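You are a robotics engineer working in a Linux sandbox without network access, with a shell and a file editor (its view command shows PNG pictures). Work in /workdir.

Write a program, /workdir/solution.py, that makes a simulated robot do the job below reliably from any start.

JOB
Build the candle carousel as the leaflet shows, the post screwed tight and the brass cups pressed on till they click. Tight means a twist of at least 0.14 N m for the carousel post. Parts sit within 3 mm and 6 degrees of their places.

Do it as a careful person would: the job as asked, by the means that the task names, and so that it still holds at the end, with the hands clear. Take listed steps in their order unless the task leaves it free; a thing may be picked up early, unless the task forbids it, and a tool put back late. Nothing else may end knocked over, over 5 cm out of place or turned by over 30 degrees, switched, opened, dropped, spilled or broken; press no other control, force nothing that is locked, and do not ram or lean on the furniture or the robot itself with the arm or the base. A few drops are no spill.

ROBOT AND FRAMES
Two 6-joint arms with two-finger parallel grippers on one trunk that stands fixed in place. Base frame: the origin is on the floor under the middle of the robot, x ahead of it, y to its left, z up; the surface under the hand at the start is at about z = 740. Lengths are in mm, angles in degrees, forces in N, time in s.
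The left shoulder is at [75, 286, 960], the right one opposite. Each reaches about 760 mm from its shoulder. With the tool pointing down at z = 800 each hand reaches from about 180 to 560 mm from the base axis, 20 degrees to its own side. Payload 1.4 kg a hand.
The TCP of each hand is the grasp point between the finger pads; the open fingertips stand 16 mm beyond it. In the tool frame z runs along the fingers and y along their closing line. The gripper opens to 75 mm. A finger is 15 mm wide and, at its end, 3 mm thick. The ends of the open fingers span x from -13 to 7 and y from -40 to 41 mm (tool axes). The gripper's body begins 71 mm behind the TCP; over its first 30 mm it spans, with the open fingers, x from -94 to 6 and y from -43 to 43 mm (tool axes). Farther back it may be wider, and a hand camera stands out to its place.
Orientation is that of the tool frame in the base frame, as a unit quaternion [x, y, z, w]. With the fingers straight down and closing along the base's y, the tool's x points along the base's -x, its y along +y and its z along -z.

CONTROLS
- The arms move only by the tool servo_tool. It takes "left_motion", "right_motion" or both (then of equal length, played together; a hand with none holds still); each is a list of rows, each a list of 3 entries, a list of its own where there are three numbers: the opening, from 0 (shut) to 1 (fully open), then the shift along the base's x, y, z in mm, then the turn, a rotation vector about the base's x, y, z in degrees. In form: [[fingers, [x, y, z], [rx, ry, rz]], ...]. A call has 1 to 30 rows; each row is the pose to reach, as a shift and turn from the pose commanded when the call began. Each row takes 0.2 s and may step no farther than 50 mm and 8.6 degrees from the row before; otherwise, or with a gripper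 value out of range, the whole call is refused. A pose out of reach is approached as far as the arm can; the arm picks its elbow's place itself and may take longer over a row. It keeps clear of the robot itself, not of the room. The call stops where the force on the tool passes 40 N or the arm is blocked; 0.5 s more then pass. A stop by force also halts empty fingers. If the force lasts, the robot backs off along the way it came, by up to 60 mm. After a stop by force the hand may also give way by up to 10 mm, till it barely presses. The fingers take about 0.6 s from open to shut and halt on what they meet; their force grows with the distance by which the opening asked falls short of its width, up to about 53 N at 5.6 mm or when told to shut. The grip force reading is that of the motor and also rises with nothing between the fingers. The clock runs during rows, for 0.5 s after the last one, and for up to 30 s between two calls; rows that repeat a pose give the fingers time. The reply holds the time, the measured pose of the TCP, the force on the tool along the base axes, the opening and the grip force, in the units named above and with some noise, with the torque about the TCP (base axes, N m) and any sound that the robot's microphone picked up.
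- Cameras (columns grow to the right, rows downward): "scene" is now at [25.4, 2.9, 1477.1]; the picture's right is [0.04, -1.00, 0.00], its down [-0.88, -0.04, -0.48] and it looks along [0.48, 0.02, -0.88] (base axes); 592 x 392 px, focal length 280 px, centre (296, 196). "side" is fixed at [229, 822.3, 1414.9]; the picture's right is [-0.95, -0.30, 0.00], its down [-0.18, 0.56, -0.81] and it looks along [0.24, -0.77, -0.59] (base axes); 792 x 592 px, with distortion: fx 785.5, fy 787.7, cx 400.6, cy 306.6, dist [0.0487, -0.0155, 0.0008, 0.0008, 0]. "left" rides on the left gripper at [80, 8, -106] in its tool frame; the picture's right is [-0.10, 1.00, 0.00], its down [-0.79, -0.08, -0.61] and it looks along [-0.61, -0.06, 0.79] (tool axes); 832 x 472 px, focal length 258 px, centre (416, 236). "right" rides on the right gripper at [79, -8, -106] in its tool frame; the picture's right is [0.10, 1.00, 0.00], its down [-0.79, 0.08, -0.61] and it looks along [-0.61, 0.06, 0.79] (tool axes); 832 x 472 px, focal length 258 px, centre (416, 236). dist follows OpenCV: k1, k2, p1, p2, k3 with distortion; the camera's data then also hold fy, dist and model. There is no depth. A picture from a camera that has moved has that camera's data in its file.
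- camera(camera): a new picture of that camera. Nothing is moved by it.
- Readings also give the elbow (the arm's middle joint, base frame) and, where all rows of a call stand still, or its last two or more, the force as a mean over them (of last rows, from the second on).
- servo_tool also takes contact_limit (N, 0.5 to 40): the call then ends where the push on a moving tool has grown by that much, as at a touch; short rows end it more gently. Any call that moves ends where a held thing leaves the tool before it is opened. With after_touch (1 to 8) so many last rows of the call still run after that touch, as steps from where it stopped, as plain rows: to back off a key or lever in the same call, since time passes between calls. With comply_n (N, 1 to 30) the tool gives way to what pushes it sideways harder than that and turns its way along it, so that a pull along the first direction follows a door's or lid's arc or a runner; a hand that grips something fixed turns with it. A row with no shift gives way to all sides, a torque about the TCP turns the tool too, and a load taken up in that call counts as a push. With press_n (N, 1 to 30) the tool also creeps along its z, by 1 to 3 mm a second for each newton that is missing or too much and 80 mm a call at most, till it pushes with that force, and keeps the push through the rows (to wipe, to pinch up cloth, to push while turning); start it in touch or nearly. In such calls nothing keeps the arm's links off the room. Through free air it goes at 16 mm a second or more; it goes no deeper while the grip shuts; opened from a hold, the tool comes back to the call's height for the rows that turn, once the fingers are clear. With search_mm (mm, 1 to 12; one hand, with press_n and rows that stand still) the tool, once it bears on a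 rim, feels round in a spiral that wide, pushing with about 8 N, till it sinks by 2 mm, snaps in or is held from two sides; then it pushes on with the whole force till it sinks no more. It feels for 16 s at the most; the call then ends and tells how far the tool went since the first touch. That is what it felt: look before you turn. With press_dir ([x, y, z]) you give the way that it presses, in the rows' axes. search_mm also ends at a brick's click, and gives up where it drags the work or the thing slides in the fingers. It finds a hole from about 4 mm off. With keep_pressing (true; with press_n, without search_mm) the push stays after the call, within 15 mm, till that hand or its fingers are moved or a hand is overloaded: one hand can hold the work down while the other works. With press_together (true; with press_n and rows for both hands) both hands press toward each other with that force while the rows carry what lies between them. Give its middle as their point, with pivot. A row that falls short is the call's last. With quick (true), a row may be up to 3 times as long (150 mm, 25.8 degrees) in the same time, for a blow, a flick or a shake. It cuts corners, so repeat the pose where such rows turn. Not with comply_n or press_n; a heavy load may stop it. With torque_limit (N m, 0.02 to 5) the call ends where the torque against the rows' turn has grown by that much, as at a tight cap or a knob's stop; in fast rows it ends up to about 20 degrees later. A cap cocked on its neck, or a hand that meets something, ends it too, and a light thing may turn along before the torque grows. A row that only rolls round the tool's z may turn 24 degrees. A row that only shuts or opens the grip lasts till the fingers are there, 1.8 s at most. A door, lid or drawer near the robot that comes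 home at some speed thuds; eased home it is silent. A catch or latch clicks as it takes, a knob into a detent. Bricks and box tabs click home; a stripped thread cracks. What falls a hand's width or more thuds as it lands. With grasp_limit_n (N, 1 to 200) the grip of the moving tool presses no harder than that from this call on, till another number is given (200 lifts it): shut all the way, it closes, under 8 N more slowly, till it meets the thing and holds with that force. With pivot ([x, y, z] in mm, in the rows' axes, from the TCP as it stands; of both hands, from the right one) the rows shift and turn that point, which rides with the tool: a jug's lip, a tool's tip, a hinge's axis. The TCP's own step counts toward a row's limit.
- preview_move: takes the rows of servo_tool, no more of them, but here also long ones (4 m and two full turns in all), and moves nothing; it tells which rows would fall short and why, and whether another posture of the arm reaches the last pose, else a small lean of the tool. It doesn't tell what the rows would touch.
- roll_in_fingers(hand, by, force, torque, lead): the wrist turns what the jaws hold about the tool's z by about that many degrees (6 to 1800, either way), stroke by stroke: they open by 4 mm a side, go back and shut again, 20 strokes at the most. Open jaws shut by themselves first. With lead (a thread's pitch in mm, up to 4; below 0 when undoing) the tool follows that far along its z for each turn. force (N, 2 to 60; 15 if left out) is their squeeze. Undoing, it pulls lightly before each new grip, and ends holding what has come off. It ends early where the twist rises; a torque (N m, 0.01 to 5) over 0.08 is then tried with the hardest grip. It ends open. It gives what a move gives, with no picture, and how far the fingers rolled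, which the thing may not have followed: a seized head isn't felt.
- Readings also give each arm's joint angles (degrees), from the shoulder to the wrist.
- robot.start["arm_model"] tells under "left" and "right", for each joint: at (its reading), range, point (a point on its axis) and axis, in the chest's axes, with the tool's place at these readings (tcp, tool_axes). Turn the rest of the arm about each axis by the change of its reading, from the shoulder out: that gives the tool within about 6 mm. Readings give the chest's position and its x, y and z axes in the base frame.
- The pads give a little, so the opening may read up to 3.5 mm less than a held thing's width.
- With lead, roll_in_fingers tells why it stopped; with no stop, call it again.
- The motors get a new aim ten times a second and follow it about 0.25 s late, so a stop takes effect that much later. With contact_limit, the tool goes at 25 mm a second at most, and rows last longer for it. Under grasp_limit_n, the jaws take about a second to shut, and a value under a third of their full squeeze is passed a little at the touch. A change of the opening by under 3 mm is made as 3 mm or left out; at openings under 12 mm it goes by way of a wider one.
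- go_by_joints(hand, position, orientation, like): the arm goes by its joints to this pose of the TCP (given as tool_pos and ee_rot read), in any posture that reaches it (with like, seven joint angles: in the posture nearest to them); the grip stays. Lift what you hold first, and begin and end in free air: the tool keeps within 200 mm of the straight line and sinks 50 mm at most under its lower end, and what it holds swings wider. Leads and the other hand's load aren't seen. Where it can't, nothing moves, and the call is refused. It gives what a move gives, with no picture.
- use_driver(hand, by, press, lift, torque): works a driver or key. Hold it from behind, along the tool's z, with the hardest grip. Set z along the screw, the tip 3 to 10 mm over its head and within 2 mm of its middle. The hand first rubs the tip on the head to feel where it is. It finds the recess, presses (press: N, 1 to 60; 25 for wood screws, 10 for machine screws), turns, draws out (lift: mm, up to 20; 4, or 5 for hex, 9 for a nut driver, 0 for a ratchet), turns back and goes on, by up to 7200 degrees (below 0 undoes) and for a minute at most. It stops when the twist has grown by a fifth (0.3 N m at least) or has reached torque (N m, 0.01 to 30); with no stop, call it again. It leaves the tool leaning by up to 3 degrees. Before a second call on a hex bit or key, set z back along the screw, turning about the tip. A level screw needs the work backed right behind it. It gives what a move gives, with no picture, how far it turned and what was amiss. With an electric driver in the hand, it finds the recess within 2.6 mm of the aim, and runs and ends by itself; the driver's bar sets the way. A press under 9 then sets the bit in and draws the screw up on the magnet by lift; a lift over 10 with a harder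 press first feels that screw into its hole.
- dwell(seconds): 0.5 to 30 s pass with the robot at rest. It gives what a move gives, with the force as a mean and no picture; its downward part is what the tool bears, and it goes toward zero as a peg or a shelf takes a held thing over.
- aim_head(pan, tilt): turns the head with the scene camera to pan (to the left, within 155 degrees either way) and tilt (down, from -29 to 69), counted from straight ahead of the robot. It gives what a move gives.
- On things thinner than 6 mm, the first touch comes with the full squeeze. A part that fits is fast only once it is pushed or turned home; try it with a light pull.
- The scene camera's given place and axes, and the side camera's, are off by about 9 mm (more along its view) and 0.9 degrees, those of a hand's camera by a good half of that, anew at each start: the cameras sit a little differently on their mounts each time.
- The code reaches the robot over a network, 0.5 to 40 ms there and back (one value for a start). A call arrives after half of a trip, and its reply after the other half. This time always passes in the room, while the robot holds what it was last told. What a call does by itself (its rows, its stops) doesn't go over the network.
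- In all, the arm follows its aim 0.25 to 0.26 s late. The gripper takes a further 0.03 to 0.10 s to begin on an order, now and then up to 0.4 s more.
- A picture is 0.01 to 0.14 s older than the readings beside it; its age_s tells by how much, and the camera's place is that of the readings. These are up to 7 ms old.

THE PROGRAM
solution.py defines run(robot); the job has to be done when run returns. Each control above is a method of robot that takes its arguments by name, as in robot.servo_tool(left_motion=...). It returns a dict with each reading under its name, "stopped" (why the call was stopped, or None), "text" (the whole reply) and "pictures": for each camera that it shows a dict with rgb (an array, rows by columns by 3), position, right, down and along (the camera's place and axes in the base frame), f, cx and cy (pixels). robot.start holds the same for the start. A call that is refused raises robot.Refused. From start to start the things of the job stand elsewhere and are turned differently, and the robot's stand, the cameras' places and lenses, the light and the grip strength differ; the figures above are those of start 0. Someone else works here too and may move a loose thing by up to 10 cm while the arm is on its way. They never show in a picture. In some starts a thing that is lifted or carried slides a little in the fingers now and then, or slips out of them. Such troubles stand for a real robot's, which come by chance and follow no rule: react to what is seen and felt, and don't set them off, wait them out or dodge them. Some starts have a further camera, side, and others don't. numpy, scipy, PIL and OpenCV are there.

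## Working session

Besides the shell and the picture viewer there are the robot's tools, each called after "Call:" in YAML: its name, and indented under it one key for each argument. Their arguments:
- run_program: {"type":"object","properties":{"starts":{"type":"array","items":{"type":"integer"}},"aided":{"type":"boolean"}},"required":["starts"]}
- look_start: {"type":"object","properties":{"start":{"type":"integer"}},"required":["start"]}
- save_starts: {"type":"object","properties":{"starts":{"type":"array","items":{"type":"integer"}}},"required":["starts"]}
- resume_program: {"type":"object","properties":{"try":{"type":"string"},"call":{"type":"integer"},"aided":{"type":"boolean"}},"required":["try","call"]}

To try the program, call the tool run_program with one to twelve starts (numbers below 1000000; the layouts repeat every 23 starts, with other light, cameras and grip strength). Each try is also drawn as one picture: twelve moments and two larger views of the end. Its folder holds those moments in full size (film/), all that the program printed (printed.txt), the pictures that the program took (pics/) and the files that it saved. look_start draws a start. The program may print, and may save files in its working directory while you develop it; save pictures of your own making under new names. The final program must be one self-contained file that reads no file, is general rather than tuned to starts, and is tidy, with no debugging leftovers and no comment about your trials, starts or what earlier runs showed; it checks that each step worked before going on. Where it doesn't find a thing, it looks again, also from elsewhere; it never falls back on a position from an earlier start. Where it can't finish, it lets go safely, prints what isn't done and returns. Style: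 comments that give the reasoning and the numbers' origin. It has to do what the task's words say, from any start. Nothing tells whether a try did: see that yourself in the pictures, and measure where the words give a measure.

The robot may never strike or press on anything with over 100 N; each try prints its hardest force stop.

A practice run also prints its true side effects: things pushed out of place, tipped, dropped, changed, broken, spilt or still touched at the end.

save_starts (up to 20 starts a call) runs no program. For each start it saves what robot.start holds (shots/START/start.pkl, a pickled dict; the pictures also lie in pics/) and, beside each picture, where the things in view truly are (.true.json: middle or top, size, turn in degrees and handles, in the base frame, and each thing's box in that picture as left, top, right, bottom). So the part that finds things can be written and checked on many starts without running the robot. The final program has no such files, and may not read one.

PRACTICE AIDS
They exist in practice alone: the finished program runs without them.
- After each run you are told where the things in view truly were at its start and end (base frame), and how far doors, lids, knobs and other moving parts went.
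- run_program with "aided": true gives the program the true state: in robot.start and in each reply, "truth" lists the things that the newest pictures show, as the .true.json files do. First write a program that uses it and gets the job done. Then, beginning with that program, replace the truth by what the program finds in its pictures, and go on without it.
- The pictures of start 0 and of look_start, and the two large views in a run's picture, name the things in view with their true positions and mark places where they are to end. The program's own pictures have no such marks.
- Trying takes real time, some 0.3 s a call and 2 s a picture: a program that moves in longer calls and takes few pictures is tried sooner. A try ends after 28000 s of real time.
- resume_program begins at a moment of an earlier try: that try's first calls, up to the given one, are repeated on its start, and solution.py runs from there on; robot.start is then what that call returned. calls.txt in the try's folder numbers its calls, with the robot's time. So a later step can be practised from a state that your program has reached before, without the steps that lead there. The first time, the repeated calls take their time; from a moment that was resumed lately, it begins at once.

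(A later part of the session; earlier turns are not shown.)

```bash
cd /workdir && cat src/f_parts.py src/g_world.py
```

```text
# ---------------------------------------------------------------------------------------------
# The kinds of parts, and finding them
# ---------------------------------------------------------------------------------------------

def leaning(angle):
    """Which way is up, in a round part's frame, when its axis leans by this much."""
    return apply(turn(angle * Y), Z)


class Kind:
    """`rests` are the ways a part can lie: which way is up in its frame, and the heights of
    its lowest point above the table (on a rack or on the base it is not 0). They are the faces
    of the part's hull that have its centre of mass above them. A part that is let go leaning by
    `rocks` rights itself; that is half the angle at which it would fall over."""

    def __init__(self, name, shape, count, rocks, rests):
        self.name, self.shape, self.count = name, shape, count
        self.rocks, self.rests = rocks, rests
        self.round = shape is not VANE
        self.usual = 1 if self.round else 3  # how many of the rests occur without a fall

    def showing(self, pose):
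        """The shape of a loose part, without what is hidden in the candles' rack."""
        in_rack = self.shape is CANDLE and tilt(pose) < 10 and pose[2, 3] > TABLE + 2.5
        return self.shape.sunk(14) if in_rack else self.shape

    def resting(self, up, yaw=0.0, place=(0, 0), height=0.0):
        """The pose in which the part rests with its middle over a place."""
        up = unit(np.array(up, float))
        pose = turn(yaw * Z) @ turn(swing(up, Z) if up[2] > -0.999 else 180 * X)
        return shift([*(place - apply(pose, self.shape.middle)[:2]),
                      TABLE + height - apply(pose, self.shape.corners)[:, 2].min()]) @ pose


ON_SIDE, BLADE_FLAT = (0.106, -0.982, 0.159), (-0.16, -0.54, 0.83)  # the usual rests of a vane
UPSIDE_DOWN = (-0.1, 0.5, -0.86)
# Attitudes from which a vane that is let go tips into the first two, by its centre of mass.
TIPS_ON_SIDE, TIPS_FLAT = (0.14, -0.96, -0.26), (-0.13, -0.62, 0.77)
KINDS = {kind.name: kind for kind in (
    Kind("post", POST, 1, 7, [(Z, [0]), (leaning(92), [0, 20])]),
    Kind("tree", TREE, 4, 10, [(Z, [0, 20]), (leaning(100), [0, 20])]),
    Kind("cup", CUP, 4, 25, [(Z, [0, 20]), (leaning(90), [0, 20]), (-Z, [0, 20])]),
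    Kind("candle", CANDLE, 4, 5, [(Z, [0, 6]), (leaning(90), [0, 20])]),
    Kind("hub", HUB, 1, 20, [(Z, [0, 20]), (leaning(90), [0]), (-Z, [0, 20])]),
    Kind("vane", VANE, 6, 0, [(ON_SIDE, [0, 20]), (BLADE_FLAT, [0, 10, 20]), ((-0.05, 0, 1), [11]),
                              ((0.132, 0.991, 0), [0]), (UPSIDE_DOWN, [0, 20])]))}
LEVELS = np.arange(0, 133, CELL)  # heights above the table; the post's wood ends at 124


def right_way_round(kind, shots, pose):
    """A cup's outline is much the same end for end, but its faces are not: the foot is flat from
    5 mm outwards, whereas the top has a bore of radius 7. Between rings at 6 and 10 mm the log of
    the colour differs by under 0.25 on the foot, and by over 0.45 on the top."""
    votes = 0.0
    for shot, (height, outward) in itertools.product(shots, ((0, -1), (24.4, 1))):
        rings = shot.project(apply(pose, [circle(radius, height) for radius in (6.2, 10)]))
        sight = shot.eye[:3, 3] - apply(pose, height * Z)
        facing = outward * unit(sight) @ pose[:3, 2]
        if kind.shape is CUP and facing > 0.35 and shot.sees(np.vstack(rings)).all():
            contrast = np.median(norm(np.diff(np.log(sample(shot.raw, rings) + 4.0), axis=0)))
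            votes += outward * min(contrast - 0.35, 0.3) * (facing / norm(sight)) ** 2
    return pose if votes >= 0 else pose @ turn(180 * Y, CUP.middle)


class Survey:
    """Several pictures merged into a grid of small cubes over the table.

    For each colour a cube holds the pictures' vote, from 1 (all show that colour there) to -1
    (all show bare table behind it). Any other colour may be something in the way, so it counts
    only a third against.
    """

    def __init__(self, shots):
        self.shots = shots
        names = ["table", "beech", "green", "brass", "red", "birch"]
        sums = np.zeros((len(LEVELS), *GRID, len(names) + 1), np.float32)
        cells = CORNER + CELL * np.moveaxis(np.indices(GRID), 0, -1)
        for shot in shots:
            seen = 1 - shot.hidden
            layers = [shot.colour(name) * seen for name in names] + [np.float32(seen)]
            nearness = np.float32(200**2 / (200**2 + norm(cells - shot.eye[:2, 3]) ** 2))
            for some in (slice(0, 4), slice(4, 7)):  # OpenCV warps four layers at the most
                image = np.dstack(layers[some])
                for k, level in enumerate(LEVELS):
                    sums[k, ..., some] += (shot.flat(image, TABLE + level, CORNER, GRID, CELL)
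                                           * nearness[..., None])
        sums[..., :-1] /= sums[..., -1:] + 0.05
        self.shares = dict(zip(names, np.moveaxis(sums, -1, 0)))

    def votes(self, colour):
        own, table = self.shares[colour], self.shares["table"]
        return own - table - (1 - own - table) / 3

    def showing(self, shape, pose):
        """The pictures that have a shape in view, the best first."""
        core = apply(pose, shape.core)
        merits = [(s.sees(s.project(core)).mean(), norm(s.eye[:3, 3] - core[0])) for s in self.shots]
        return [self.shots[k] for k in np.argsort([far / 1000 - seen for seen, far in merits])
                if merits[k][0] > 0.7]

    def presence(self, shape, pose):
        """The best pictures' vote for a shape's colour inside it, against the table's and the
        base's. Other colours may be something in front, so they don't count."""
        votes = []
        for shot in self.showing(shape, pose)[:5]:
            uv = shot.project(apply(pose, shape.core))[None]
            own = shot.colour(shape.colour, uv)
            behind = np.maximum(shot.colour("table", uv), shot.colour("brown", uv))
            votes.append((own - behind * (1 - own)).mean())
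        return np.mean(votes) if votes else 0.0

    def guesses(self, kind):
        """Resting poses in which a kind's shape covers its colour and little else, best first:
        (score, whether it is a usual rest, pose)."""
        votes = self.votes(kind.shape.colour)
        seeds = np.argwhere(votes[:12].max(0) > 0.25)
        votes = np.pad(votes, ((0, 30), (30, 30), (30, 30)), constant_values=-1)
        strides = np.array([votes.shape[2], 1, votes[0].size])
        anchors = (seeds + 30) @ strides[:2]
        guesses = []
        # End for end a lying part covers much the same cubes, so both ways get their guesses.
        for (rest, (up, heights)), half in itertools.product(enumerate(kind.rests), (0, 180)):
            yaws = [0] if kind.round and abs(up[2]) > 0.99 else range(half, half + 180, 8)
            if half not in yaws:
                continue
            poses = [kind.resting(up, yaw, height=h) for h in heights for yaw in yaws]
            scores = np.zeros((len(poses), len(seeds)))
            for score, pose in zip(scores, poses):
                for points, sign in ((kind.shape.core, 1), (kind.shape.halo, -1)):
                    cubes = np.rint((apply(pose, points) - TABLE * Z) / CELL).astype(int)
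                    cubes = cubes[cubes[:, 2] >= 0]
                    score += sign * votes.ravel()[anchors[:, None] + cubes @ strides].mean(1)
            best, left = scores.argmax(0), scores.max(0)
            for _ in range(kind.count + (14 if rest < kind.usual else 4)):
                if not len(left) or left.max() < (0.25 if rest < kind.usual else 0.5):
                    break
                k = left.argmax()
                guesses.append((left[k], rest < kind.usual,
                                shift([*(CORNER + CELL * seeds[k]), 0]) @ poses[best[k]]))
                left[norm(seeds - seeds[k]) * CELL < 20] = 0
        return sorted(guesses, key=lambda guess: -guess[0] - guess[1])

    def confirm(self, kind, pose):
        """Fits a guess to the pictures that show it best; returns the pose and how well it fits."""
        shots = self.showing(kind.shape, pose)[:5]
        if not shots:
            return pose, 0.0
        lean = 0.3 if kind.round and abs(pose[2, 2]) > 0.99 else 6
        pose = Fit(shots, kind.showing(pose), pose, [4, 4, 0.3, lean, lean, 6], (5, 3, 2)).pose
        shares = sorted(Fit([shot], kind.showing(pose), pose, [1.5, 1.5, 1.5, 1, 1, 1], (3, 2)).share
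                        for shot in shots)
        return right_way_round(kind, self.showing(kind.shape, pose), pose), np.mean(shares[-3:])

    def find(self, kind, base, taken, seats, fallen):
        """The poses of the parts of one kind, the surest first, leaving out those in `taken`.

        A hub, cup or vane looks much the same upside down, but is hardly so unless one has
        `fallen`. A part that has slipped from the fingers may also be in one of the free `seats`.
        True parts fit with a share of 0.7 or more; wax bars and the like reach 0.5.
        """
        def possible(pose):
            return (BASE.distance(apply(inv(base) @ pose, kind.shape.core)) < -4).mean() < 0.1 \
                and not any(overlap(kind, pose, other) for other in taken)

        checked, bonus = [], 0.2 if fallen else 1.0
        in_seats = [(1.5 * self.presence(kind.shape, pose), True, pose) for pose in seats * fallen]
        for score, usual, pose in in_seats + self.guesses(kind):
            rival = max([c[0] for c in checked if overlap(kind, pose, c[2])] + [0])
            if score > 0.25 and rival < score + bonus * usual + 1.9 and possible(pose):
                pose, share = self.confirm(kind, pose)
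                if share > (0.45 if usual else 0.6) and score + 2 * share > 1.8 and possible(pose):
                    checked.append((score + 2 * share + bonus * usual, score + 2 * share, pose))
        found = []
        for _, merit, pose in sorted(checked, key=lambda c: -c[0]):
            if not any(overlap(kind, pose, other) for _, other in found):
                found.append((merit, pose))
        return [pose for _, pose in sorted(found, key=lambda f: -f[0])]


def overlap(kind, pose, other):
    return (kind.shape.distance(apply(inv(other) @ pose, kind.shape.core)) < 4).mean() > 0.25


# ---------------------------------------------------------------------------------------------
# What stands on the table, and how much room it leaves
# ---------------------------------------------------------------------------------------------

def map_clutter(shots, known):
    """Points on everything that is neither table nor part, and the cells of bare table.

    A cube is empty if pictures show bare table behind it, and nothing floats. Pixels that show
    known parts say nothing either way.
    """
    sums = np.zeros((len(LEVELS), *GRID, 4), np.float32)
    for shot in shots:
        seen = (1 - shot.hidden) * (sum(shot.mask(shape, pose, 4) for shape, pose in known) == 0)
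        wood = np.maximum(shot.colour("brown"), shot.colour("beech"))
        layers = np.dstack([seen, shot.colour("table") * seen, wood * seen,
                            shot.colour("metal") * seen]).astype(np.float32)
        for k, level in enumerate(LEVELS):
            sums[k] += shot.flat(layers, TABLE + level, CORNER, GRID, CELL)
    seen, table, wood, metal = np.moveaxis(sums, -1, 0)
    solid = table < 0.3 + 0.1 * seen
    top = np.zeros(GRID, np.uint8)
    bare = ndimage.binary_opening(~solid[0], np.ones((5, 5)))
    cv2.fillConvexPoly(top, cv2.convexHull(np.argwhere(bare)[:, ::-1].astype(np.int32)), 1)
    top = ndimage.binary_erosion(top, iterations=3, border_value=1)
    solid[0] = ndimage.binary_opening(solid[0] & top & (seen[0] > 0.9), np.ones((2, 2)))
    cells = np.argwhere(solid[0])
    feet = np.c_[CORNER + CELL * cells, np.full(len(cells), TABLE + 3)]
    apart = np.full(GRID, np.inf)  # from the nearest known part
    apart[tuple(cells.T)] = np.min([shape.distance(apply(inv(pose), feet))
                                    for shape, pose in known], axis=0)
    solid[0] &= apart >= 3
    heights = np.cumprod(solid, axis=0).sum(0) * CELL + CELL * solid[0]
    blobs, count = ndimage.label(solid[0])
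    for blob in (blobs == k + 1 for k in range(count)):
        if blob.sum() < 40 and metal[0][blob].sum() > 0.5 * seen[0][blob].sum():
            heights[blob] = 92  # the tab of a wick, which is too thin to be carved
        elif blob.sum() < 40 and apart[blob].min() < 18:
            heights[blob] = 0  # a part's shadow
        elif blob.sum() < 1000 and wood[0][blob].sum() > 0.5 * seen[0][blob].sum():
            heights[blob] = np.minimum(heights[blob], 21)  # the racks are 20 mm high
        elif blob.sum() > 1000:
            # A leaflet hides the table behind it. It leans back by 25 to 30 degrees.
            slope = 2.2 * CELL * np.cumsum(blob, axis=0)
            heights[blob] = np.where(heights > LEVELS[-1] + CELL, np.minimum(slope, 230),
                                     np.minimum(heights, slope + 20))[blob]
    columns = heights[..., None] > np.arange(0, 240, CELL)
    shell = np.argwhere(columns & ~ndimage.binary_erosion(columns, border_value=1))
    return shell * CELL + [*CORNER, TABLE], top & ~solid[0]


def ball_grid(xs, ys, zs, radius):
    return np.c_[box(xs, ys, zs), np.full(len(xs) * len(ys) * len(zs), float(radius))]


def finger_balls(width):
    """Balls (x, y, z, radius) that fill the fingers, in the tool frame."""
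    rows = [(14.4, 5, -2.6, 3, 1.6), (10, 4, -7, 3, 2.2), (4, 3.5, -12, 3, 2.8),
            (-3, 3, -16, 3, 3.4), (-12, 2.5, -21, 4, 4.4), (-24, 0, -24, 3, 7), (-40, -3, -33, 3, 10)]
    return np.vstack([ball_grid(np.linspace(near, far, count), [s * (width / 2 + r)], [z], r)
                      for z, near, far, count, r in rows for s in (-1, 1)])


def hand_balls(width):
    """The same for the rest of the hand: sliders, body, motor, wrist and camera."""
    slider = width / 2 + 17
    return np.vstack([
        ball_grid([-58, -40, -22, -3], [-slider, -slider / 3, slider / 3, slider], [-64], 11),
        ball_grid(np.linspace(-81, -7, 5), np.linspace(-36, 36, 5), [-86], 16),
        [[-44, 0, -118, 34], [*WRIST, 48], [88, 0, -114, 24], [55, 0, -135, 20], [20, 0, -135, 20]]])


# The corners of the gripper's body, which are lowest when the hand leans back. In such postures
# they meet the table up to 12 mm sooner than the calibration tells.
KEEL = ball_grid([-94], [-43, 43], [-71], 10)
FOREARM = np.r_[ball_grid([-180, -120, -60], [0], [-30], 50), ball_grid([0, 40], [0], [0], 50)]


# For each kind: what bears it, its homes there, the height above its home at which it meets
# the rim, the height below which it is surely in, and how much farther from the camera it seems
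# to be in the fingers than it is. The post's home is where its thread takes.
FITS = {"post": (None, [shift(25.5 * Z)], 8.5, 2, 0),
        "tree": (None, [shift([*hole, 15]) for hole in HOLES], 7, 3, 0),
        "cup": (None, [shift([*pin, 20]) for pin in PINS], 6.3, 3.6, -1.1),
        "candle": ("cup", [shift(12 * Z)], 12.4, 7, 1.2),
        "hub": ("post", [shift(125.5 * Z)], 19.5, 12, 0.7),
        "vane": ("hub", [slot @ shift([19.5, 0, 31]) for slot in SLOTS], 13, 7.5, -0.9)}
DROOP = turn(2.8 * Y)  # a vane that is let go hangs in the play of its slot


class Seat:
    """A place for a part: `home` is its pose on the part that bears it, or else on the base."""

    def __init__(self, bench, name, bearer, number):
        self.bench, self.bearer, self.number = bench, bearer, number
        _, homes, self.depth, self.inside, self.bias = FITS[name]
        self.home, self.spins = homes[number], name == "vane"
        self.hides = {"tree": 5, "candle": 12.4, "vane": 13}.get(name, -1)

    @property
    def pose(self):
        return self.bench.on(self.bearer) @ self.home


class Part:
    """A thing on the table. Once it is built in, it has a `seat`, and `home` is its pose on
    what bears it. `held` is its pose in the tool frame while it is carried."""

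    def __init__(self, kind, pose):
        self.kind, self.shape, self.pose = kind, kind.shape, pose
        self.seat = self.home = self.held = self.gripped = self.hung = self.choice = None
        self.failures = np.zeros(2 * len(GRASPS[kind.name]))  # by arm and grasp

    @property
    def showing(self):
        """Its shape without what is hidden in its seat or rack."""
        return self.shape.sunk(self.seat.hides) if self.seat else self.kind.showing(self.pose)


class Room:
    """Tells how far an arm keeps from everything, as things stand now."""

    AMPLE = 18.0  # more clearance than this isn't worth telling apart

    def __init__(self, clutter, base, parts, rotor=False):
        """With `rotor`, all the space under the finished rotor counts as taken."""
        self.base = base[:3, 3]
        self.drum = (116, 197) if rotor else (100, 20)  # radius and height
        self.tree = cKDTree(np.vstack([clutter, [self.base]]
                                      + [apply(part.pose, part.shape.skin) for part in parts]),
                            balanced_tree=False)

    def from_things(self, points, reach):
        """Distances from everything but the table itself."""
        slab = np.abs(points - [0, 0, PLATFORM[1] - 30]) - [PLATFORM[0], 430, 30]
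        base = np.stack([norm(points[..., :2] - self.base[:2]), points[..., 2] - TABLE],
                        axis=-1) - self.drum
        return np.minimum.reduce([self.tree.query(points, distance_upper_bound=reach)[0],
                                  norm(np.maximum(slab, 0)), norm(np.maximum(base, 0))])

    def around(self, poses, balls, rise=0.0):
        """For each pose, the clearance of balls that ride on it, after lifting them by `rise`."""
        points = np.c_[balls[:, :3], np.ones(len(balls))] @ poses[..., :3, :].swapaxes(-1, -2)
        points[..., 2] += rise
        room = np.minimum(points[..., 2] - TABLE - balls[:, 3], self.AMPLE).min(-1)
        for radius in np.unique(balls[:, 3]):
            room = np.minimum(room, self.from_things(points[..., balls[:, 3] == radius, :],
                                                     radius + self.AMPLE).min(-1) - radius)
        return room

    def clearance(self, arm, postures, width, load=None, tips_rise=0.0):
        """For each posture. `load` is points on a held part, in the tool frame."""
        links, balls = arm.links(postures), finger_balls(width)
        tools = links[..., 6, :, :]
        rooms = [self.around(tools, balls, tips_rise * ramp(balls[:, 2], -20, 0)),
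                 self.around(tools, hand_balls(width)),
                 self.around(links[..., 3, :, :], FOREARM),
                 (tools[..., 2, :3] @ KEEL[:, :3].T - KEEL[:, 3]).min(-1) + tools[..., 2, 3] - TABLE]
        if load is not None:
            rooms.append(self.around(tools, np.c_[load, np.full(len(load), 2.0)]))
        return np.min(rooms, axis=0)
```

```bash
cd /workdir && cat src/h_plan.py
```

```text
# ---------------------------------------------------------------------------------------------
# Planning: which hand takes which part how, and where it is set down on the way if need be
# ---------------------------------------------------------------------------------------------

PAD = np.array([0.5, 0, 11.5])  # the middle of the pads' ends, 4.5 mm short of the tips
SPINS = np.array([turn(a * Z) for a in range(0, 360, 12)])


class Grasp:
    """`pose` is the tool in the part's frame, `width` what lies between the pads.

    `awkward` is what it costs to put the part into its seat this way. A `loose` grasp only
    serves to bring it nearer, and the part may turn in it. One that comes at a `skew` to the
    part's faces turns it by `squaring` (in the tool frame) as the fingers shut.
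    """

    def __init__(self, at, orientation, pitch, width, slack, cost, awkward=0.0, loose=False,
                 skew=0.0):
        square, self.pose = (shift(at) @ orientation @ tool_pose(np.zeros(3), yaw, pitch)
                             @ shift(-PAD) for yaw in (0, skew))
        self.squaring = inv(square) @ self.pose
        self.width, self.opening, self.cost, self.loose = width, width + 2 * slack, cost, loose
        # Beyond a pitch of 20 the camera sees a seat too flatly to tell how far away it is, and
        # below -10 the part hides it.
        self.awkward = awkward + max(pitch - 20, -10 - pitch, 0) / 5


def round_grasps(height, width, steepest=45, awkward=0.0):
    """Across the axis. Pitches beyond `steepest` only serve to turn a fallen part over."""
    pitches = [-45, -30, -15, 0, 10, 20, 30, 38, 45, 55, 63, 75, 90, 105, 125, 135, 150, 170, 195,
               215, -55]
    return [Grasp(height * Z, np.eye(4), pitch, width, 7,
                  min(abs(pitch - 15) / 40, 1) + (abs(pitch) > steepest), awkward)
            for pitch in pitches]


def far_grasps(height, width, rolls):
    """For bringing a round part nearer: the higher up it is held and the more the hand is rolled,
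    the farther the hand can lean before its camera meets the table."""
    return [Grasp(height * Z, turn(roll * X), pitch, width, 7, 3 + abs(roll) / 24, np.inf, True)
            for roll in rolls for pitch in (45, 50)]


def vane_grasps():
    """Grasps from the sides of the vane's length, each facing either way at several pitches.

    The first ones hold the bar by its sides with the camera over the tenon, and only they put
    it in. A far vane is only reached by a leaning hand, which has to take it as it can.
    """
    square = [(0, 0, (11, 0, 8.5), 10), (0, 180, (16, 0, 8.5), 10)] + [
        (side, yaw, at, width) for side, at, width in
        ((90, (20, -2, 6), 12), (180, (21, 0, 3.5), 10), (270, (20, 2, 6), 12)) for yaw in (0, 180)]
    grasps = [Grasp(at, turn(side * X) @ turn(yaw * Z), pitch, width, 5,
                    (side > 90) + abs(pitch - 10) / 50, np.inf if side else yaw / 20)
              for side, yaw, at, width in square for pitch in (-35, -20, 0, 15, 26, 38)]
    loose = [(side, yaw, 0, (22, 0, 8), 11, (-20, 0, 15, 26))  # upright in the rack
             for side in (-13, 13) for yaw in (0, 180)]
    loose += [(side, yaw, skew, at, width, (15, 26, 38, 44)) for side, at, width, skews in (
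        (83, (22, -2, 6), 12, (-32, -16, 0, 16, 32)), (33, (24, -1, 8), 13, (-32, -16, 0, 16, 32)),
        (210, (24, 1, 4), 13, (-25, 0, 25))) for yaw in (0, 180) for skew in skews]  # as it lies
    loose += [(81, yaw, 0, (0, -5, z), 9, (15, 26, 32, 38))  # on its side, by the tenon's ends
              for yaw, z in ((90, -8.8), (-90, -12))]
    return grasps + [Grasp(at, turn(side * X) @ turn(yaw * Z), pitch, width, 5 + abs(skew) / 4,
                           3 + abs(pitch - 10) / 50 + abs(skew) / 16 + (yaw % 180 > 0),
                           np.inf, True, skew)
                     for side, yaw, skew, at, width, pitches in loose for pitch in pitches]


# Trees are held by their widest tier, and by the top one to stand a fallen one up; the post by its
# neck. A candle is best held low: with a longer lever it turns in the fingers when its foot rubs
# on the cup.
GRASPS = {"post": round_grasps(90, 19.5),
          "tree": round_grasps(14, 28.5) + far_grasps(28, 23.4, (-12, 0, 12))
          + [Grasp(38 * Z, np.eye(4), pitch, 16, 8, 2, np.inf) for pitch in (-58, -54, 63, 67)],
          "cup": round_grasps(10, 24) + far_grasps(17, 24, (-24, -12, 12, 24)),
          "candle": round_grasps(27, 14, 60) + round_grasps(45, 14, 60, 2.5),
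          "hub": round_grasps(18, 56),
          "vane": vane_grasps()}


def way_out(tools):
    """The steepest way up on which open fingers stay beside what they have let go."""
    closing = tools[..., :3, 1]
    return unit(Z - closing * closing[..., 2:])


def lifted(tools, distance):
    tools = tools.copy()
    tools[..., :3, 3] += distance * way_out(tools)
    return tools


def stance_costs(arm, tools, grasp, room):
    """How cramped each tool pose is, by the joints' stops and by things nearby; inf if too much."""
    cost = np.full(len(tools), np.inf)
    postures, slack = arm.solve(tools)
    above, slack_above = arm.solve(lifted(tools, 35))
    slack = np.minimum(slack, slack_above + 2)
    k = np.flatnonzero(slack > 3)
    if len(k):
        # Fingertips have to come close to what is under them, but to nothing beside them. The
        # lower one of a rolled hand may brush the table as it opens, and so may a loose grasp.
        free = room.clearance(arm, np.array([postures[k], above[k]]), grasp.opening,
                              tips_rise=11).min(0)
        under = room.around(tools[k], finger_balls(grasp.opening),
                            5 * np.abs(tools[k, 2:3, 1]) + 5 * grasp.loose)
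        cramped = 4 * ramp(free, 16, 3) ** 2 + 5 * ramp(free, 7, 3)
        strained = 1.5 * ramp(slack[k], 14, 3) ** 2 + np.abs(postures[k, 5]) / 400
        cost[k] = np.where((free > 3) & (under > 0.8), cramped + strained, np.inf)
    return cost


def stances(ways, kind, poses, room, wanted=None):
    """For each pose of a part and each way (arm, grasp): the best stance's cost and tool pose."""
    spins = SPINS if kind.round else SPINS[:1]
    poses, costs, best = np.reshape(poses, (-1, 1, 4, 4)), [], []
    for k, (arm, grasp) in enumerate(ways):
        tools = poses @ spins @ grasp.pose
        cost = np.full(tools.shape[:2], np.inf)
        # The closing line's slope: a rolling part is taken squarely, a loose grasp nearly so.
        slope = 0.45 if grasp.loose else 0.12 if kind.round else 1
        downward = (tools[..., 2, 2] < -0.2) & (np.abs(tools[..., 2, 1]) < slope)
        if downward.any() and (wanted is None or wanted[k]):
            cost[downward] = stance_costs(arm, tools[downward], grasp, room)
        costs.append(cost.min(1) + grasp.cost / 2)
        best.append(tools[np.arange(len(poses)), cost.argmin(1)])
    return np.stack(costs, axis=1), np.stack(best, axis=1)


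def resting_places(part, room, bare):
    """Poses on free spots of the table in which the part can be let go.

    Returns them, the risk of each, and for each the index of the pose in which it comes to rest.
    """
    kind = part.kind
    spots = box(range(220, 600, 20), range(-400, 401, 20), [TABLE + 20])
    cells = tuple(np.int32((spots[:, :2] - CORNER) / CELL).T)
    free = np.minimum(room.from_things(spots, 99), CELL * ndimage.distance_transform_edt(bare)[cells])
    # Roomy spots that both arms reach are best; they are taken well apart.
    merit = np.where(free > 28, np.minimum(free, 80) - norm(spots[:, :2] - [340, 0]) / 10, -np.inf)
    places = [apply(part.pose, kind.shape.middle)[:2]]
    while len(places) < (14 if kind.round else 24) and np.isfinite(merit.max()):
        places.append(spots[merit.argmax(), :2])
        merit[norm(spots[:, :2] - places[-1]) < 45] = -np.inf
    # Each entry: which way is up, at what height, the risk, and the entry that it settles into.
    if kind.round:
        releases = [(Z, 0, 0, 0)]
        if tilt(part.pose) > 20:
            releases += [(kind.rests[1][0], 0, 1, 1), (leaning(kind.rocks), 0, 0.5, 0)]
        if tilt(part.pose) > 135:
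            releases.append((leaning(90 + kind.rocks), 0, 1.5, 1))
    else:
        releases = [(BLADE_FLAT, 0, 0, 0), (TIPS_FLAT, 0, 0.3, 0), (ON_SIDE, 0, 0, 2)]
        if part.pose[2, 1] > 0.3:
            releases.append((TIPS_ON_SIDE, 20, 1, 2))  # high enough for the hand to lie level
    poses, risks, settles, firsts = [], [], [], []
    for up, height, risk, into in releases:
        firsts.append(len(poses))
        own = [kind.resting(up, yaw, place, height) for place in places
               for yaw in ([0] if up is Z else range(0, 360, 20))]
        poses, risks = poses + own, risks + [risk] * len(own)
        alike = len(own) // len(places) if releases[into][0] is Z else 1
        settles += [firsts[into] + k // alike for k in range(len(own))]
    poses, settles = np.array(poses), np.array(settles)
    points = np.c_[kind.shape.core, np.ones(len(kind.shape.core))] @ poses[:, :3].swapaxes(1, 2)
    free = np.minimum(room.from_things(points, 30), norm(points[..., :2] - room.base[:2]) - 100)
    free = free.min(1) - 3
    cells = np.clip(np.int32((points[..., :2] - CORNER) / CELL), 0, np.subtract(GRID, 1))
    good = (free > 8) & bare[cells[..., 0], cells[..., 1]].all(1)
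    good &= good[settles]
    return poses[good], (risks + ramp(free, 20, 8))[good], (np.cumsum(good) - 1)[settles[good]]


class Leg:
    """One carry: an arm takes the part with `grasp` at tool pose `take` and lets go at `put`."""

    EFFORT = 2.0  # a further carry is worth this much in stance costs

    def __init__(self, bench, part, seats, via_table=False, direct=True):
        """The first carry of the cheapest chain from the part's pose to any of the seats; without
        seats, a carry to some other place."""
        kind, ways = part.kind, bench.ways(part.kind.name)
        held = part in bench.held()
        room, later = bench.room(part), bench.room(part, rotor=not kind.round)
        places, risks, settles = resting_places(part, later, bench.bare) if via_table else ([], 0, [])
        poses = [part.pose, *(seat.pose for seat in seats), *places]
        first_place = 1 + len(seats)

        def everywhere(ways):
            near = stances(ways, kind, poses[:first_place], room)
            wanted = [not grasp.loose or held or np.isfinite(cost)
                      for (_, grasp), cost in zip(ways, near[0][0])]
            return map(np.concatenate, zip(near, stances(ways, kind, places, later, wanted)))

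        costs, tools = everywhere(ways)
        costs[:first_place] += part.failures
        costs[1:first_place] += [grasp.awkward for _, grasp in ways]
        if bench.built("vane"):
            costs[0] += 6 * np.isinf(stances(ways, kind, poses[:1], later)[0][0])
        to_go = np.r_[np.inf, np.zeros(len(seats)), np.full(len(places), np.inf)]
        for _ in range(3 * via_table):
            onward = costs[first_place:] + (costs + to_go[:, None]).min(0) + self.EFFORT
            to_go[first_place:] = onward.min(1)[settles] + risks
        to_go[1:first_place] = 0 if direct else np.inf
        if via_table and not seats:
            to_go[1:] = risks + 20 * (norm(places[:, :2, 3] - part.pose[:2, 3]) < 80)
        self.part = part
        self.choice = part.choice if held else (costs[0] + (costs + to_go[:, None]).min(0)).argmin()
        self.arm, self.grasp = ways[self.choice]
        costs, tools = costs[:, self.choice], tools[:, self.choice]
        if held:
            # It goes on as it now lies in the fingers; any place is better than none.
            actual = copy.copy(self.grasp)
            actual.pose, actual.loose = inv(part.held), kind.round and actual.loose
            new_costs, new_tools = (values[:, 0] for values in everywhere([(self.arm, actual)]))
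            new_costs[1:first_place] += part.failures[self.choice] + actual.awkward
            tools = np.where(np.isfinite(new_costs)[:, None, None], new_tools, tools)
            costs = np.r_[0, np.minimum(new_costs, costs + 60)[1:]]
            to_go[first_place:] = np.minimum(to_go[first_place:], 50)
        goal = (costs + to_go).argmin()
        self.cost = costs[0] + costs[goal] + to_go[goal] + self.EFFORT
        self.take, self.put, self.goal = tools[0], tools[goal], poses[goal]
        self.seat = seats[goal - 1] if 0 < goal < first_place else None
        self.rest = places[settles[goal - first_place]] if goal >= first_place else self.goal


def raised(arm, posture, height, slant=(0, 0)):
    """Postures that take the TCP up to a height: in a line as far as the arm reaches, then on
    by turning the shoulder."""
    pose = arm.tool(posture)
    steps = [shift([*np.multiply(slant, min(dz, 100)), dz]) @ pose
             for dz in np.arange(0, max(height - pose[2, 3], 0) + 10, 10)]
    postures, slack = arm.solve(np.array(steps))
    postures = np.vstack([posture, postures[1:][np.minimum.accumulate(slack[1:]) > 2]])
    while arm.tool(postures[-1])[2, 3] < height - 5 and postures[-1, 1] > -40:
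        postures = np.vstack([postures, np.minimum(postures[-1] + [0, -2, 0, 2, 0, 0], HIGHEST - 2)])
    return postures


def best_slant(arm, posture, room, load):
    """How far to go aside for each mm up, so that the hand comes out from among things."""
    def tightest(slant):
        free = room.clearance(arm, raised(arm, posture, 980, slant), arm.opening, load)
        return (free - np.minimum(free[0] + np.arange(len(free)) - 2.5, 12)).min()

    if tightest((0, 0)) > 0:
        return 0, 0
    return max((polar(steep, angle) for steep in (0, 0.2, 0.45, 0.9) for angle in range(0, 360, 30)),
               key=lambda slant: min(tightest(slant), 1) - norm(slant))


def route(arm, goal, room, load=None, over=95):
    """A way through the joints to a posture: up, across and down, no higher than it has to be.

    Far moves keep `over` mm above the table: 95 clears any loose part, wherever it has been put.
    """
    start = arm.posture
    hang = 16 if load is None else max(16, arm.pose[2, 3] - apply(arm.pose, load)[:, 2].min())
    far = norm(gap(arm.tool(goal), arm.pose)[:3]) > 40 or np.abs(goal - start).max() > 15
    lowest = TABLE + over + hang if far else 0
    heights = [lowest, *range(int(max(lowest, 850)) + 25, 1100, 25)]
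    detours = [np.zeros(6)] + [np.array([swerve, -20 * pull, 25 * pull, -5 * pull, 0, 0])
                               for pull in (1, 0, 2) for swerve in (0, -20, 20) if pull or swerve]
    ends = room.clearance(arm, np.array([start, goal]), arm.opening, load).min()
    out, back = (best_slant(arm, posture, room, load) for posture in (start, goal))
    best = (-np.inf, None)
    for detour, height in itertools.product(detours, heights):
        up, down = raised(arm, start, height, out), raised(arm, goal, height, back)[::-1]
        via = np.clip((up[-1] + down[0]) / 2 + detour, LOWEST + 2, HIGHEST - 2)
        across = densify(np.array([up[-1], via, down[0]]), 1.0)
        path = densify(np.vstack([up, across, down]), 1.0)
        if arm.tool(across)[:, 2, 3].min() < lowest - 15:
            continue
        free = room.clearance(arm, path, arm.opening, load).min()
        if free > min(ends - 2.5, 15) and room.clearance(
                arm, across, arm.opening, load).min() > (15 if far else ends - 2.5):
            return path
        best = max(best, (free, path), key=lambda option: option[0])
    if best[0] < min(ends - 3, 5):
        raise Trouble(f"no clear way for the {arm.name} arm")
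    return best[1]
```

```bash
cd /workdir && cat src/i_bench.py
```

```text
# ---------------------------------------------------------------------------------------------
# Looking over the table and moving about it
# ---------------------------------------------------------------------------------------------

# TCP, yaw and pitch from which the left camera sees its half of the table and the middle, each
# place from several sides. The right arm mirrors them.
TABLE_VIEWS = [((260, 380, 965), 0, -8), ((260, 170, 965), 0, -8), ((290, 20, 945), -70, 0),
               ((470, 100, 940), -25, 10), ((500, 330, 940), 0, 10), ((430, 400, 940), -80, 0),
               ((380, 100, 940), 55, 0)]
PARKED = ((230, 430, 980), 25, 5)


def view_posture(arm, view):
    position, yaw, pitch = view
    pose = tool_pose(np.multiply(position, [1, arm.side, 1]), yaw * arm.side, pitch)
    return bent(inverse(arm.side, pose)[0])


def views_of(arm, point, count, height=935):
    """Postures, as unlike each other as can be, in which the camera sees a point well."""
    poses = []
    for yaw, pitch, roll, across, up in itertools.product(
            range(-120, 121, 20), (0, 15, 30), (-25, 0, 25), (-0.6, 0, 0.6), (0.25, 0.5)):
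        pose = tool_pose([0, 0, height], yaw, pitch, roll)
        eye = pose @ arm.mount
        ray = unit(eye[:3, :3] @ [across, -up, 1])
        pose[:2, 3] = point[:2] - (eye[:3, 3] + ray * (TABLE + 20 - eye[2, 3]) / ray[2])[:2]
        if ray[2] < -0.6 and 270 < pose[0, 3] < 560 and pose[1, 3] * arm.side > -150:
            poses.append(pose)
    postures, slack = inverse(arm.side, np.reshape(poses, (-1, 4, 4)))
    postures, weight = postures[slack > 8], np.array([1, 1, 1, 1, 1, 0.4])
    if len(postures) <= count:
        return list(postures)
    chosen = [np.abs((postures - postures.mean(0)) * weight).sum(1).argmax()]
    while len(chosen) < count:
        chosen.append(norm((postures[:, None] - postures[chosen]) * weight).min(1).argmax())
    return sorted(postures[chosen], key=lambda posture: -posture[5])


def cover(shot, shape, poses):
    """For each pose, how well a shape covers its colour in a picture, from -1 to 1."""
    def share(points):
        uv = shot.project(np.c_[points, np.ones(len(points))] @ poses[:, :3].swapaxes(1, 2))
        seen = sample(shot.hidden, uv) == 0
        return (shot.colour(shape.colour, uv) * seen).sum(1) / (seen.sum(1) + 1)

    return share(shape.core) - share(shape.halo)


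def best_overlap(shot, shape, poses):
    return poses[cover(shot, shape, poses).argmax()]


def hang(arm, part):
    """How far the fingers, or the part in them, reach below the TCP."""
    lowest = apply(arm.pose @ part.held, part.shape.corners)[:, 2].min() if part else np.inf
    return max(16, arm.pose[2, 3] - lowest)


ROTOR = ("hub", "vane")


class Bench:
    """The two arms, and what is known of the table."""

    def __init__(self, robot):
        self.arms = [Arm(robot, name) for name in ("left", "right")]
        self.base = shift([0, 0, TABLE])
        self.clutter, self.bare = np.zeros((0, 3)), None
        self.parts = []
        self.fallen = set()  # the kinds of which a part may have fallen
        self.busy = list(self.arms)  # those that are not parked

    def built(self, name=None):
        return [p for p in self.parts if p.seat and name in (None, p.kind.name)]

    def loose(self, name):
        return [p for p in self.parts if not p.seat and p.kind.name == name]

    def held(self):
        return [arm.load for arm in self.arms if arm.load]

    def free_seats(self, name):
        bearer, homes = FITS[name][:2]
        taken = [(part.seat.bearer, part.seat.number) for part in self.built(name)]
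        return [Seat(self, name, b, k) for b in (self.built(bearer) if bearer else [None])
                for k in range(len(homes)) if (b, k) not in taken]

    def ways(self, name):
        return list(itertools.product(self.arms, GRASPS[name]))

    def room(self, *without, rotor=False):
        without += tuple(self.held())
        return Room(self.clutter, self.base, [p for p in self.parts if p not in without], rotor)

    def on(self, bearer):
        return bearer.pose if bearer else self.base

    def set_base(self, pose):
        self.base = pose
        for part in sorted(self.built(), key=lambda part: list(KINDS).index(part.kind.name)):
            part.pose = self.on(part.seat.bearer) @ part.home

    def park(self, arm):
        if arm in self.busy:
            self.go(arm, view_posture(arm, PARKED), over=170)
            self.busy.remove(arm)
            arm.rest(always=True)

    def go(self, arm, posture, over=95):
        load = arm.load and apply(arm.load.held, arm.load.shape.skin[:150])
        stopped = arm.follow(route(arm, posture, self.room(), load, over))
        if stopped:
            raise Trouble(f"the {arm.name} arm was stopped on its way: {stopped}")
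        arm.rest()

    def travel(self, arm, posture, over=95):
        """Only one arm at a time is over the table, so they never meet."""
        for other in self.arms:
            if other is not arm:
                self.park(other)
        if arm not in self.busy:
            self.busy.append(arm)
        self.go(arm, posture, over)

    def pictures(self, arm, postures):
        shots = []
        for posture in postures:
            lowest = TABLE + (229 if self.built("hub") else 170) + hang(arm, arm.load)
            self.travel(arm, raised(arm, posture, lowest)[-1], over=170)
            shots.append(arm.look())
            if arm.load:
                shots[-1].hidden[shots[-1].mask(arm.load.shape, arm.pose @ arm.load.held, 12) > 0] = 1
        return shots

    def overview(self, arm, round_):
        """One hand's pictures of the table, each round from somewhat different places."""
        aside = np.array([*polar(min(15 * round_, 45), 137 * round_), 0])
        return self.pictures(arm, [view_posture(arm, (position + aside, yaw, pitch))
                                   for position, yaw, pitch in TABLE_VIEWS])

    def first_look(self, round_):
        """Calibrates both arms and surveys the table."""
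        shots = []
        for arm in self.arms:
            arm.errors, arm.mounts = Arm.TYPICAL, []
            own = self.overview(arm, round_)
            find_mount(arm, own)
            shots += [arm.place(shot) for shot in own]
            shots += self.pictures(arm, views_of(arm, spot_base(shots)[:3, 3], 5 + round_ % 3))
        self.base = calibrate(self.arms, shots)
        self.survey(shots, round_)

    def overviews(self, round_):
        return [shot for arm in sorted(self.arms, key=lambda arm: arm not in self.busy)
                for shot in self.overview(arm, round_)]

    def look_again(self, round_):
        shots = self.overviews(round_)
        self.find_base(shots)
        self.survey(shots, round_)

    def survey(self, shots, round_):
        """Takes stock; if a part is missing, once more with pictures from elsewhere added."""
        self.take_stock(shots)
        if len(self.parts) < sum(kind.count for kind in KINDS.values()):
            self.take_stock(shots + self.overviews(round_ + 4))

    def group(self, bearer=None):
        """The base, or a part on it, with all that it bears; the rotor turns by itself.

        Of a vane only the bar counts, since the play of its slot moves the blade by millimetres.
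        """
        others = [(VANE.sunk(13, 27) if part.shape is VANE else part.showing,
                   inv(self.on(bearer)) @ part.pose) for part in self.built()
                  if (part.seat.bearer is bearer if bearer else part.kind.name not in ROTOR)]
        if bearer:
            return Group(SLOTTED_HUB if bearer.shape is HUB else bearer.shape, others)
        taken = [cup.seat.number for cup in self.built("cup")]
        return Group(BASE, others + [(PIN, shift([*pin, 20])) for k, pin in enumerate(PINS)
                                     if k not in taken])

    def find_base(self, shots):
        """Finds the base with all that is built on it, wherever it has been put."""
        spot = spot_base(shots)
        middle = spot[:3, 3] + 20 * Z
        shots = sorted((s for s in shots if s.sees(s.project([middle]))[0]),
                       key=lambda s: norm(s.eye[:3, 3] - middle))[:5]
        group = self.group()
        spot = Fit(shots, RIM, spot, [20, 20, 0.5, 0.1, 0.1, 0.1], (16, 11, 7, 5, 3)).pose
        turns = np.arange(-180, 180, 2)
        poses = np.array([spot @ turn((heading(self.base[:, 0]) + a) * Z) for a in turns])
        # Of turns that look alike, the least is taken.
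        merit = sum(cover(shot, shape, poses @ at) for shot in shots for shape, at in group.others)
        fit = Fit(shots, group, poses[(merit - np.abs(turns) / 180 * len(shots) / 2).argmax()],
                  [5, 5, 0.5, 0.1, 0.1, 4])
        if fit.share < 0.35:
            raise Trouble("the base is not in sight")
        self.set_base(fit.pose)
        for hub in self.built("hub"):
            group = self.group(hub)
            poses = np.array([hub.pose @ turn(a * Z) for a in turns])
            merit = sum(cover(shot, shape, poses @ at) for shot in shots for shape, at in group.others)
            start = poses[(merit - np.abs(turns) / 180 * len(shots) / 2).argmax()]
            start = start if group.others else best_turn(shots, SLOTTED_HUB, start, 60)
            pose = Fit(shots, group, start, [1, 1, 1, 1, 1, 4]).pose
            hub.home = inv(hub.seat.bearer.pose) @ pose
            self.set_base(self.base)

    def take_stock(self, shots):
        """Finds all loose parts and everything that is in the way."""
        survey = Survey(shots)
        for part in self.built():
            # Empty seats score under -0.3; a part in the rotor's shade may score as low as -0.1.
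            bearer, least = part.seat.bearer, 0 if part.kind.name in ROTOR else -0.45
            if bearer and not bearer.seat or survey.presence(part.shape, part.pose) < least:
                print(f"a {part.kind.name} has left its seat")
                part.seat = None
                self.fallen.add(part.kind.name)
        old, self.parts = self.parts, self.built() + self.held()
        for name, kind in KINDS.items():
            missing = kind.count - sum(part.kind is kind for part in self.parts)
            found = survey.find(kind, self.base, [part.pose for part in self.built(name)],
                                [seat.pose for seat in self.free_seats(name)],
                                name in self.fallen) if missing else []
            for pose in found[:missing]:
                self.parts.append(Part(kind, pose))
                for other in old:
                    if other.kind is kind and overlap(kind, pose, other.pose):
                        self.parts[-1].failures = other.failures
        self.clutter, self.bare = map_clutter(shots, [(BASE, self.base)] + [
            (p.shape, p.pose) for p in self.parts if p not in self.held()])
```

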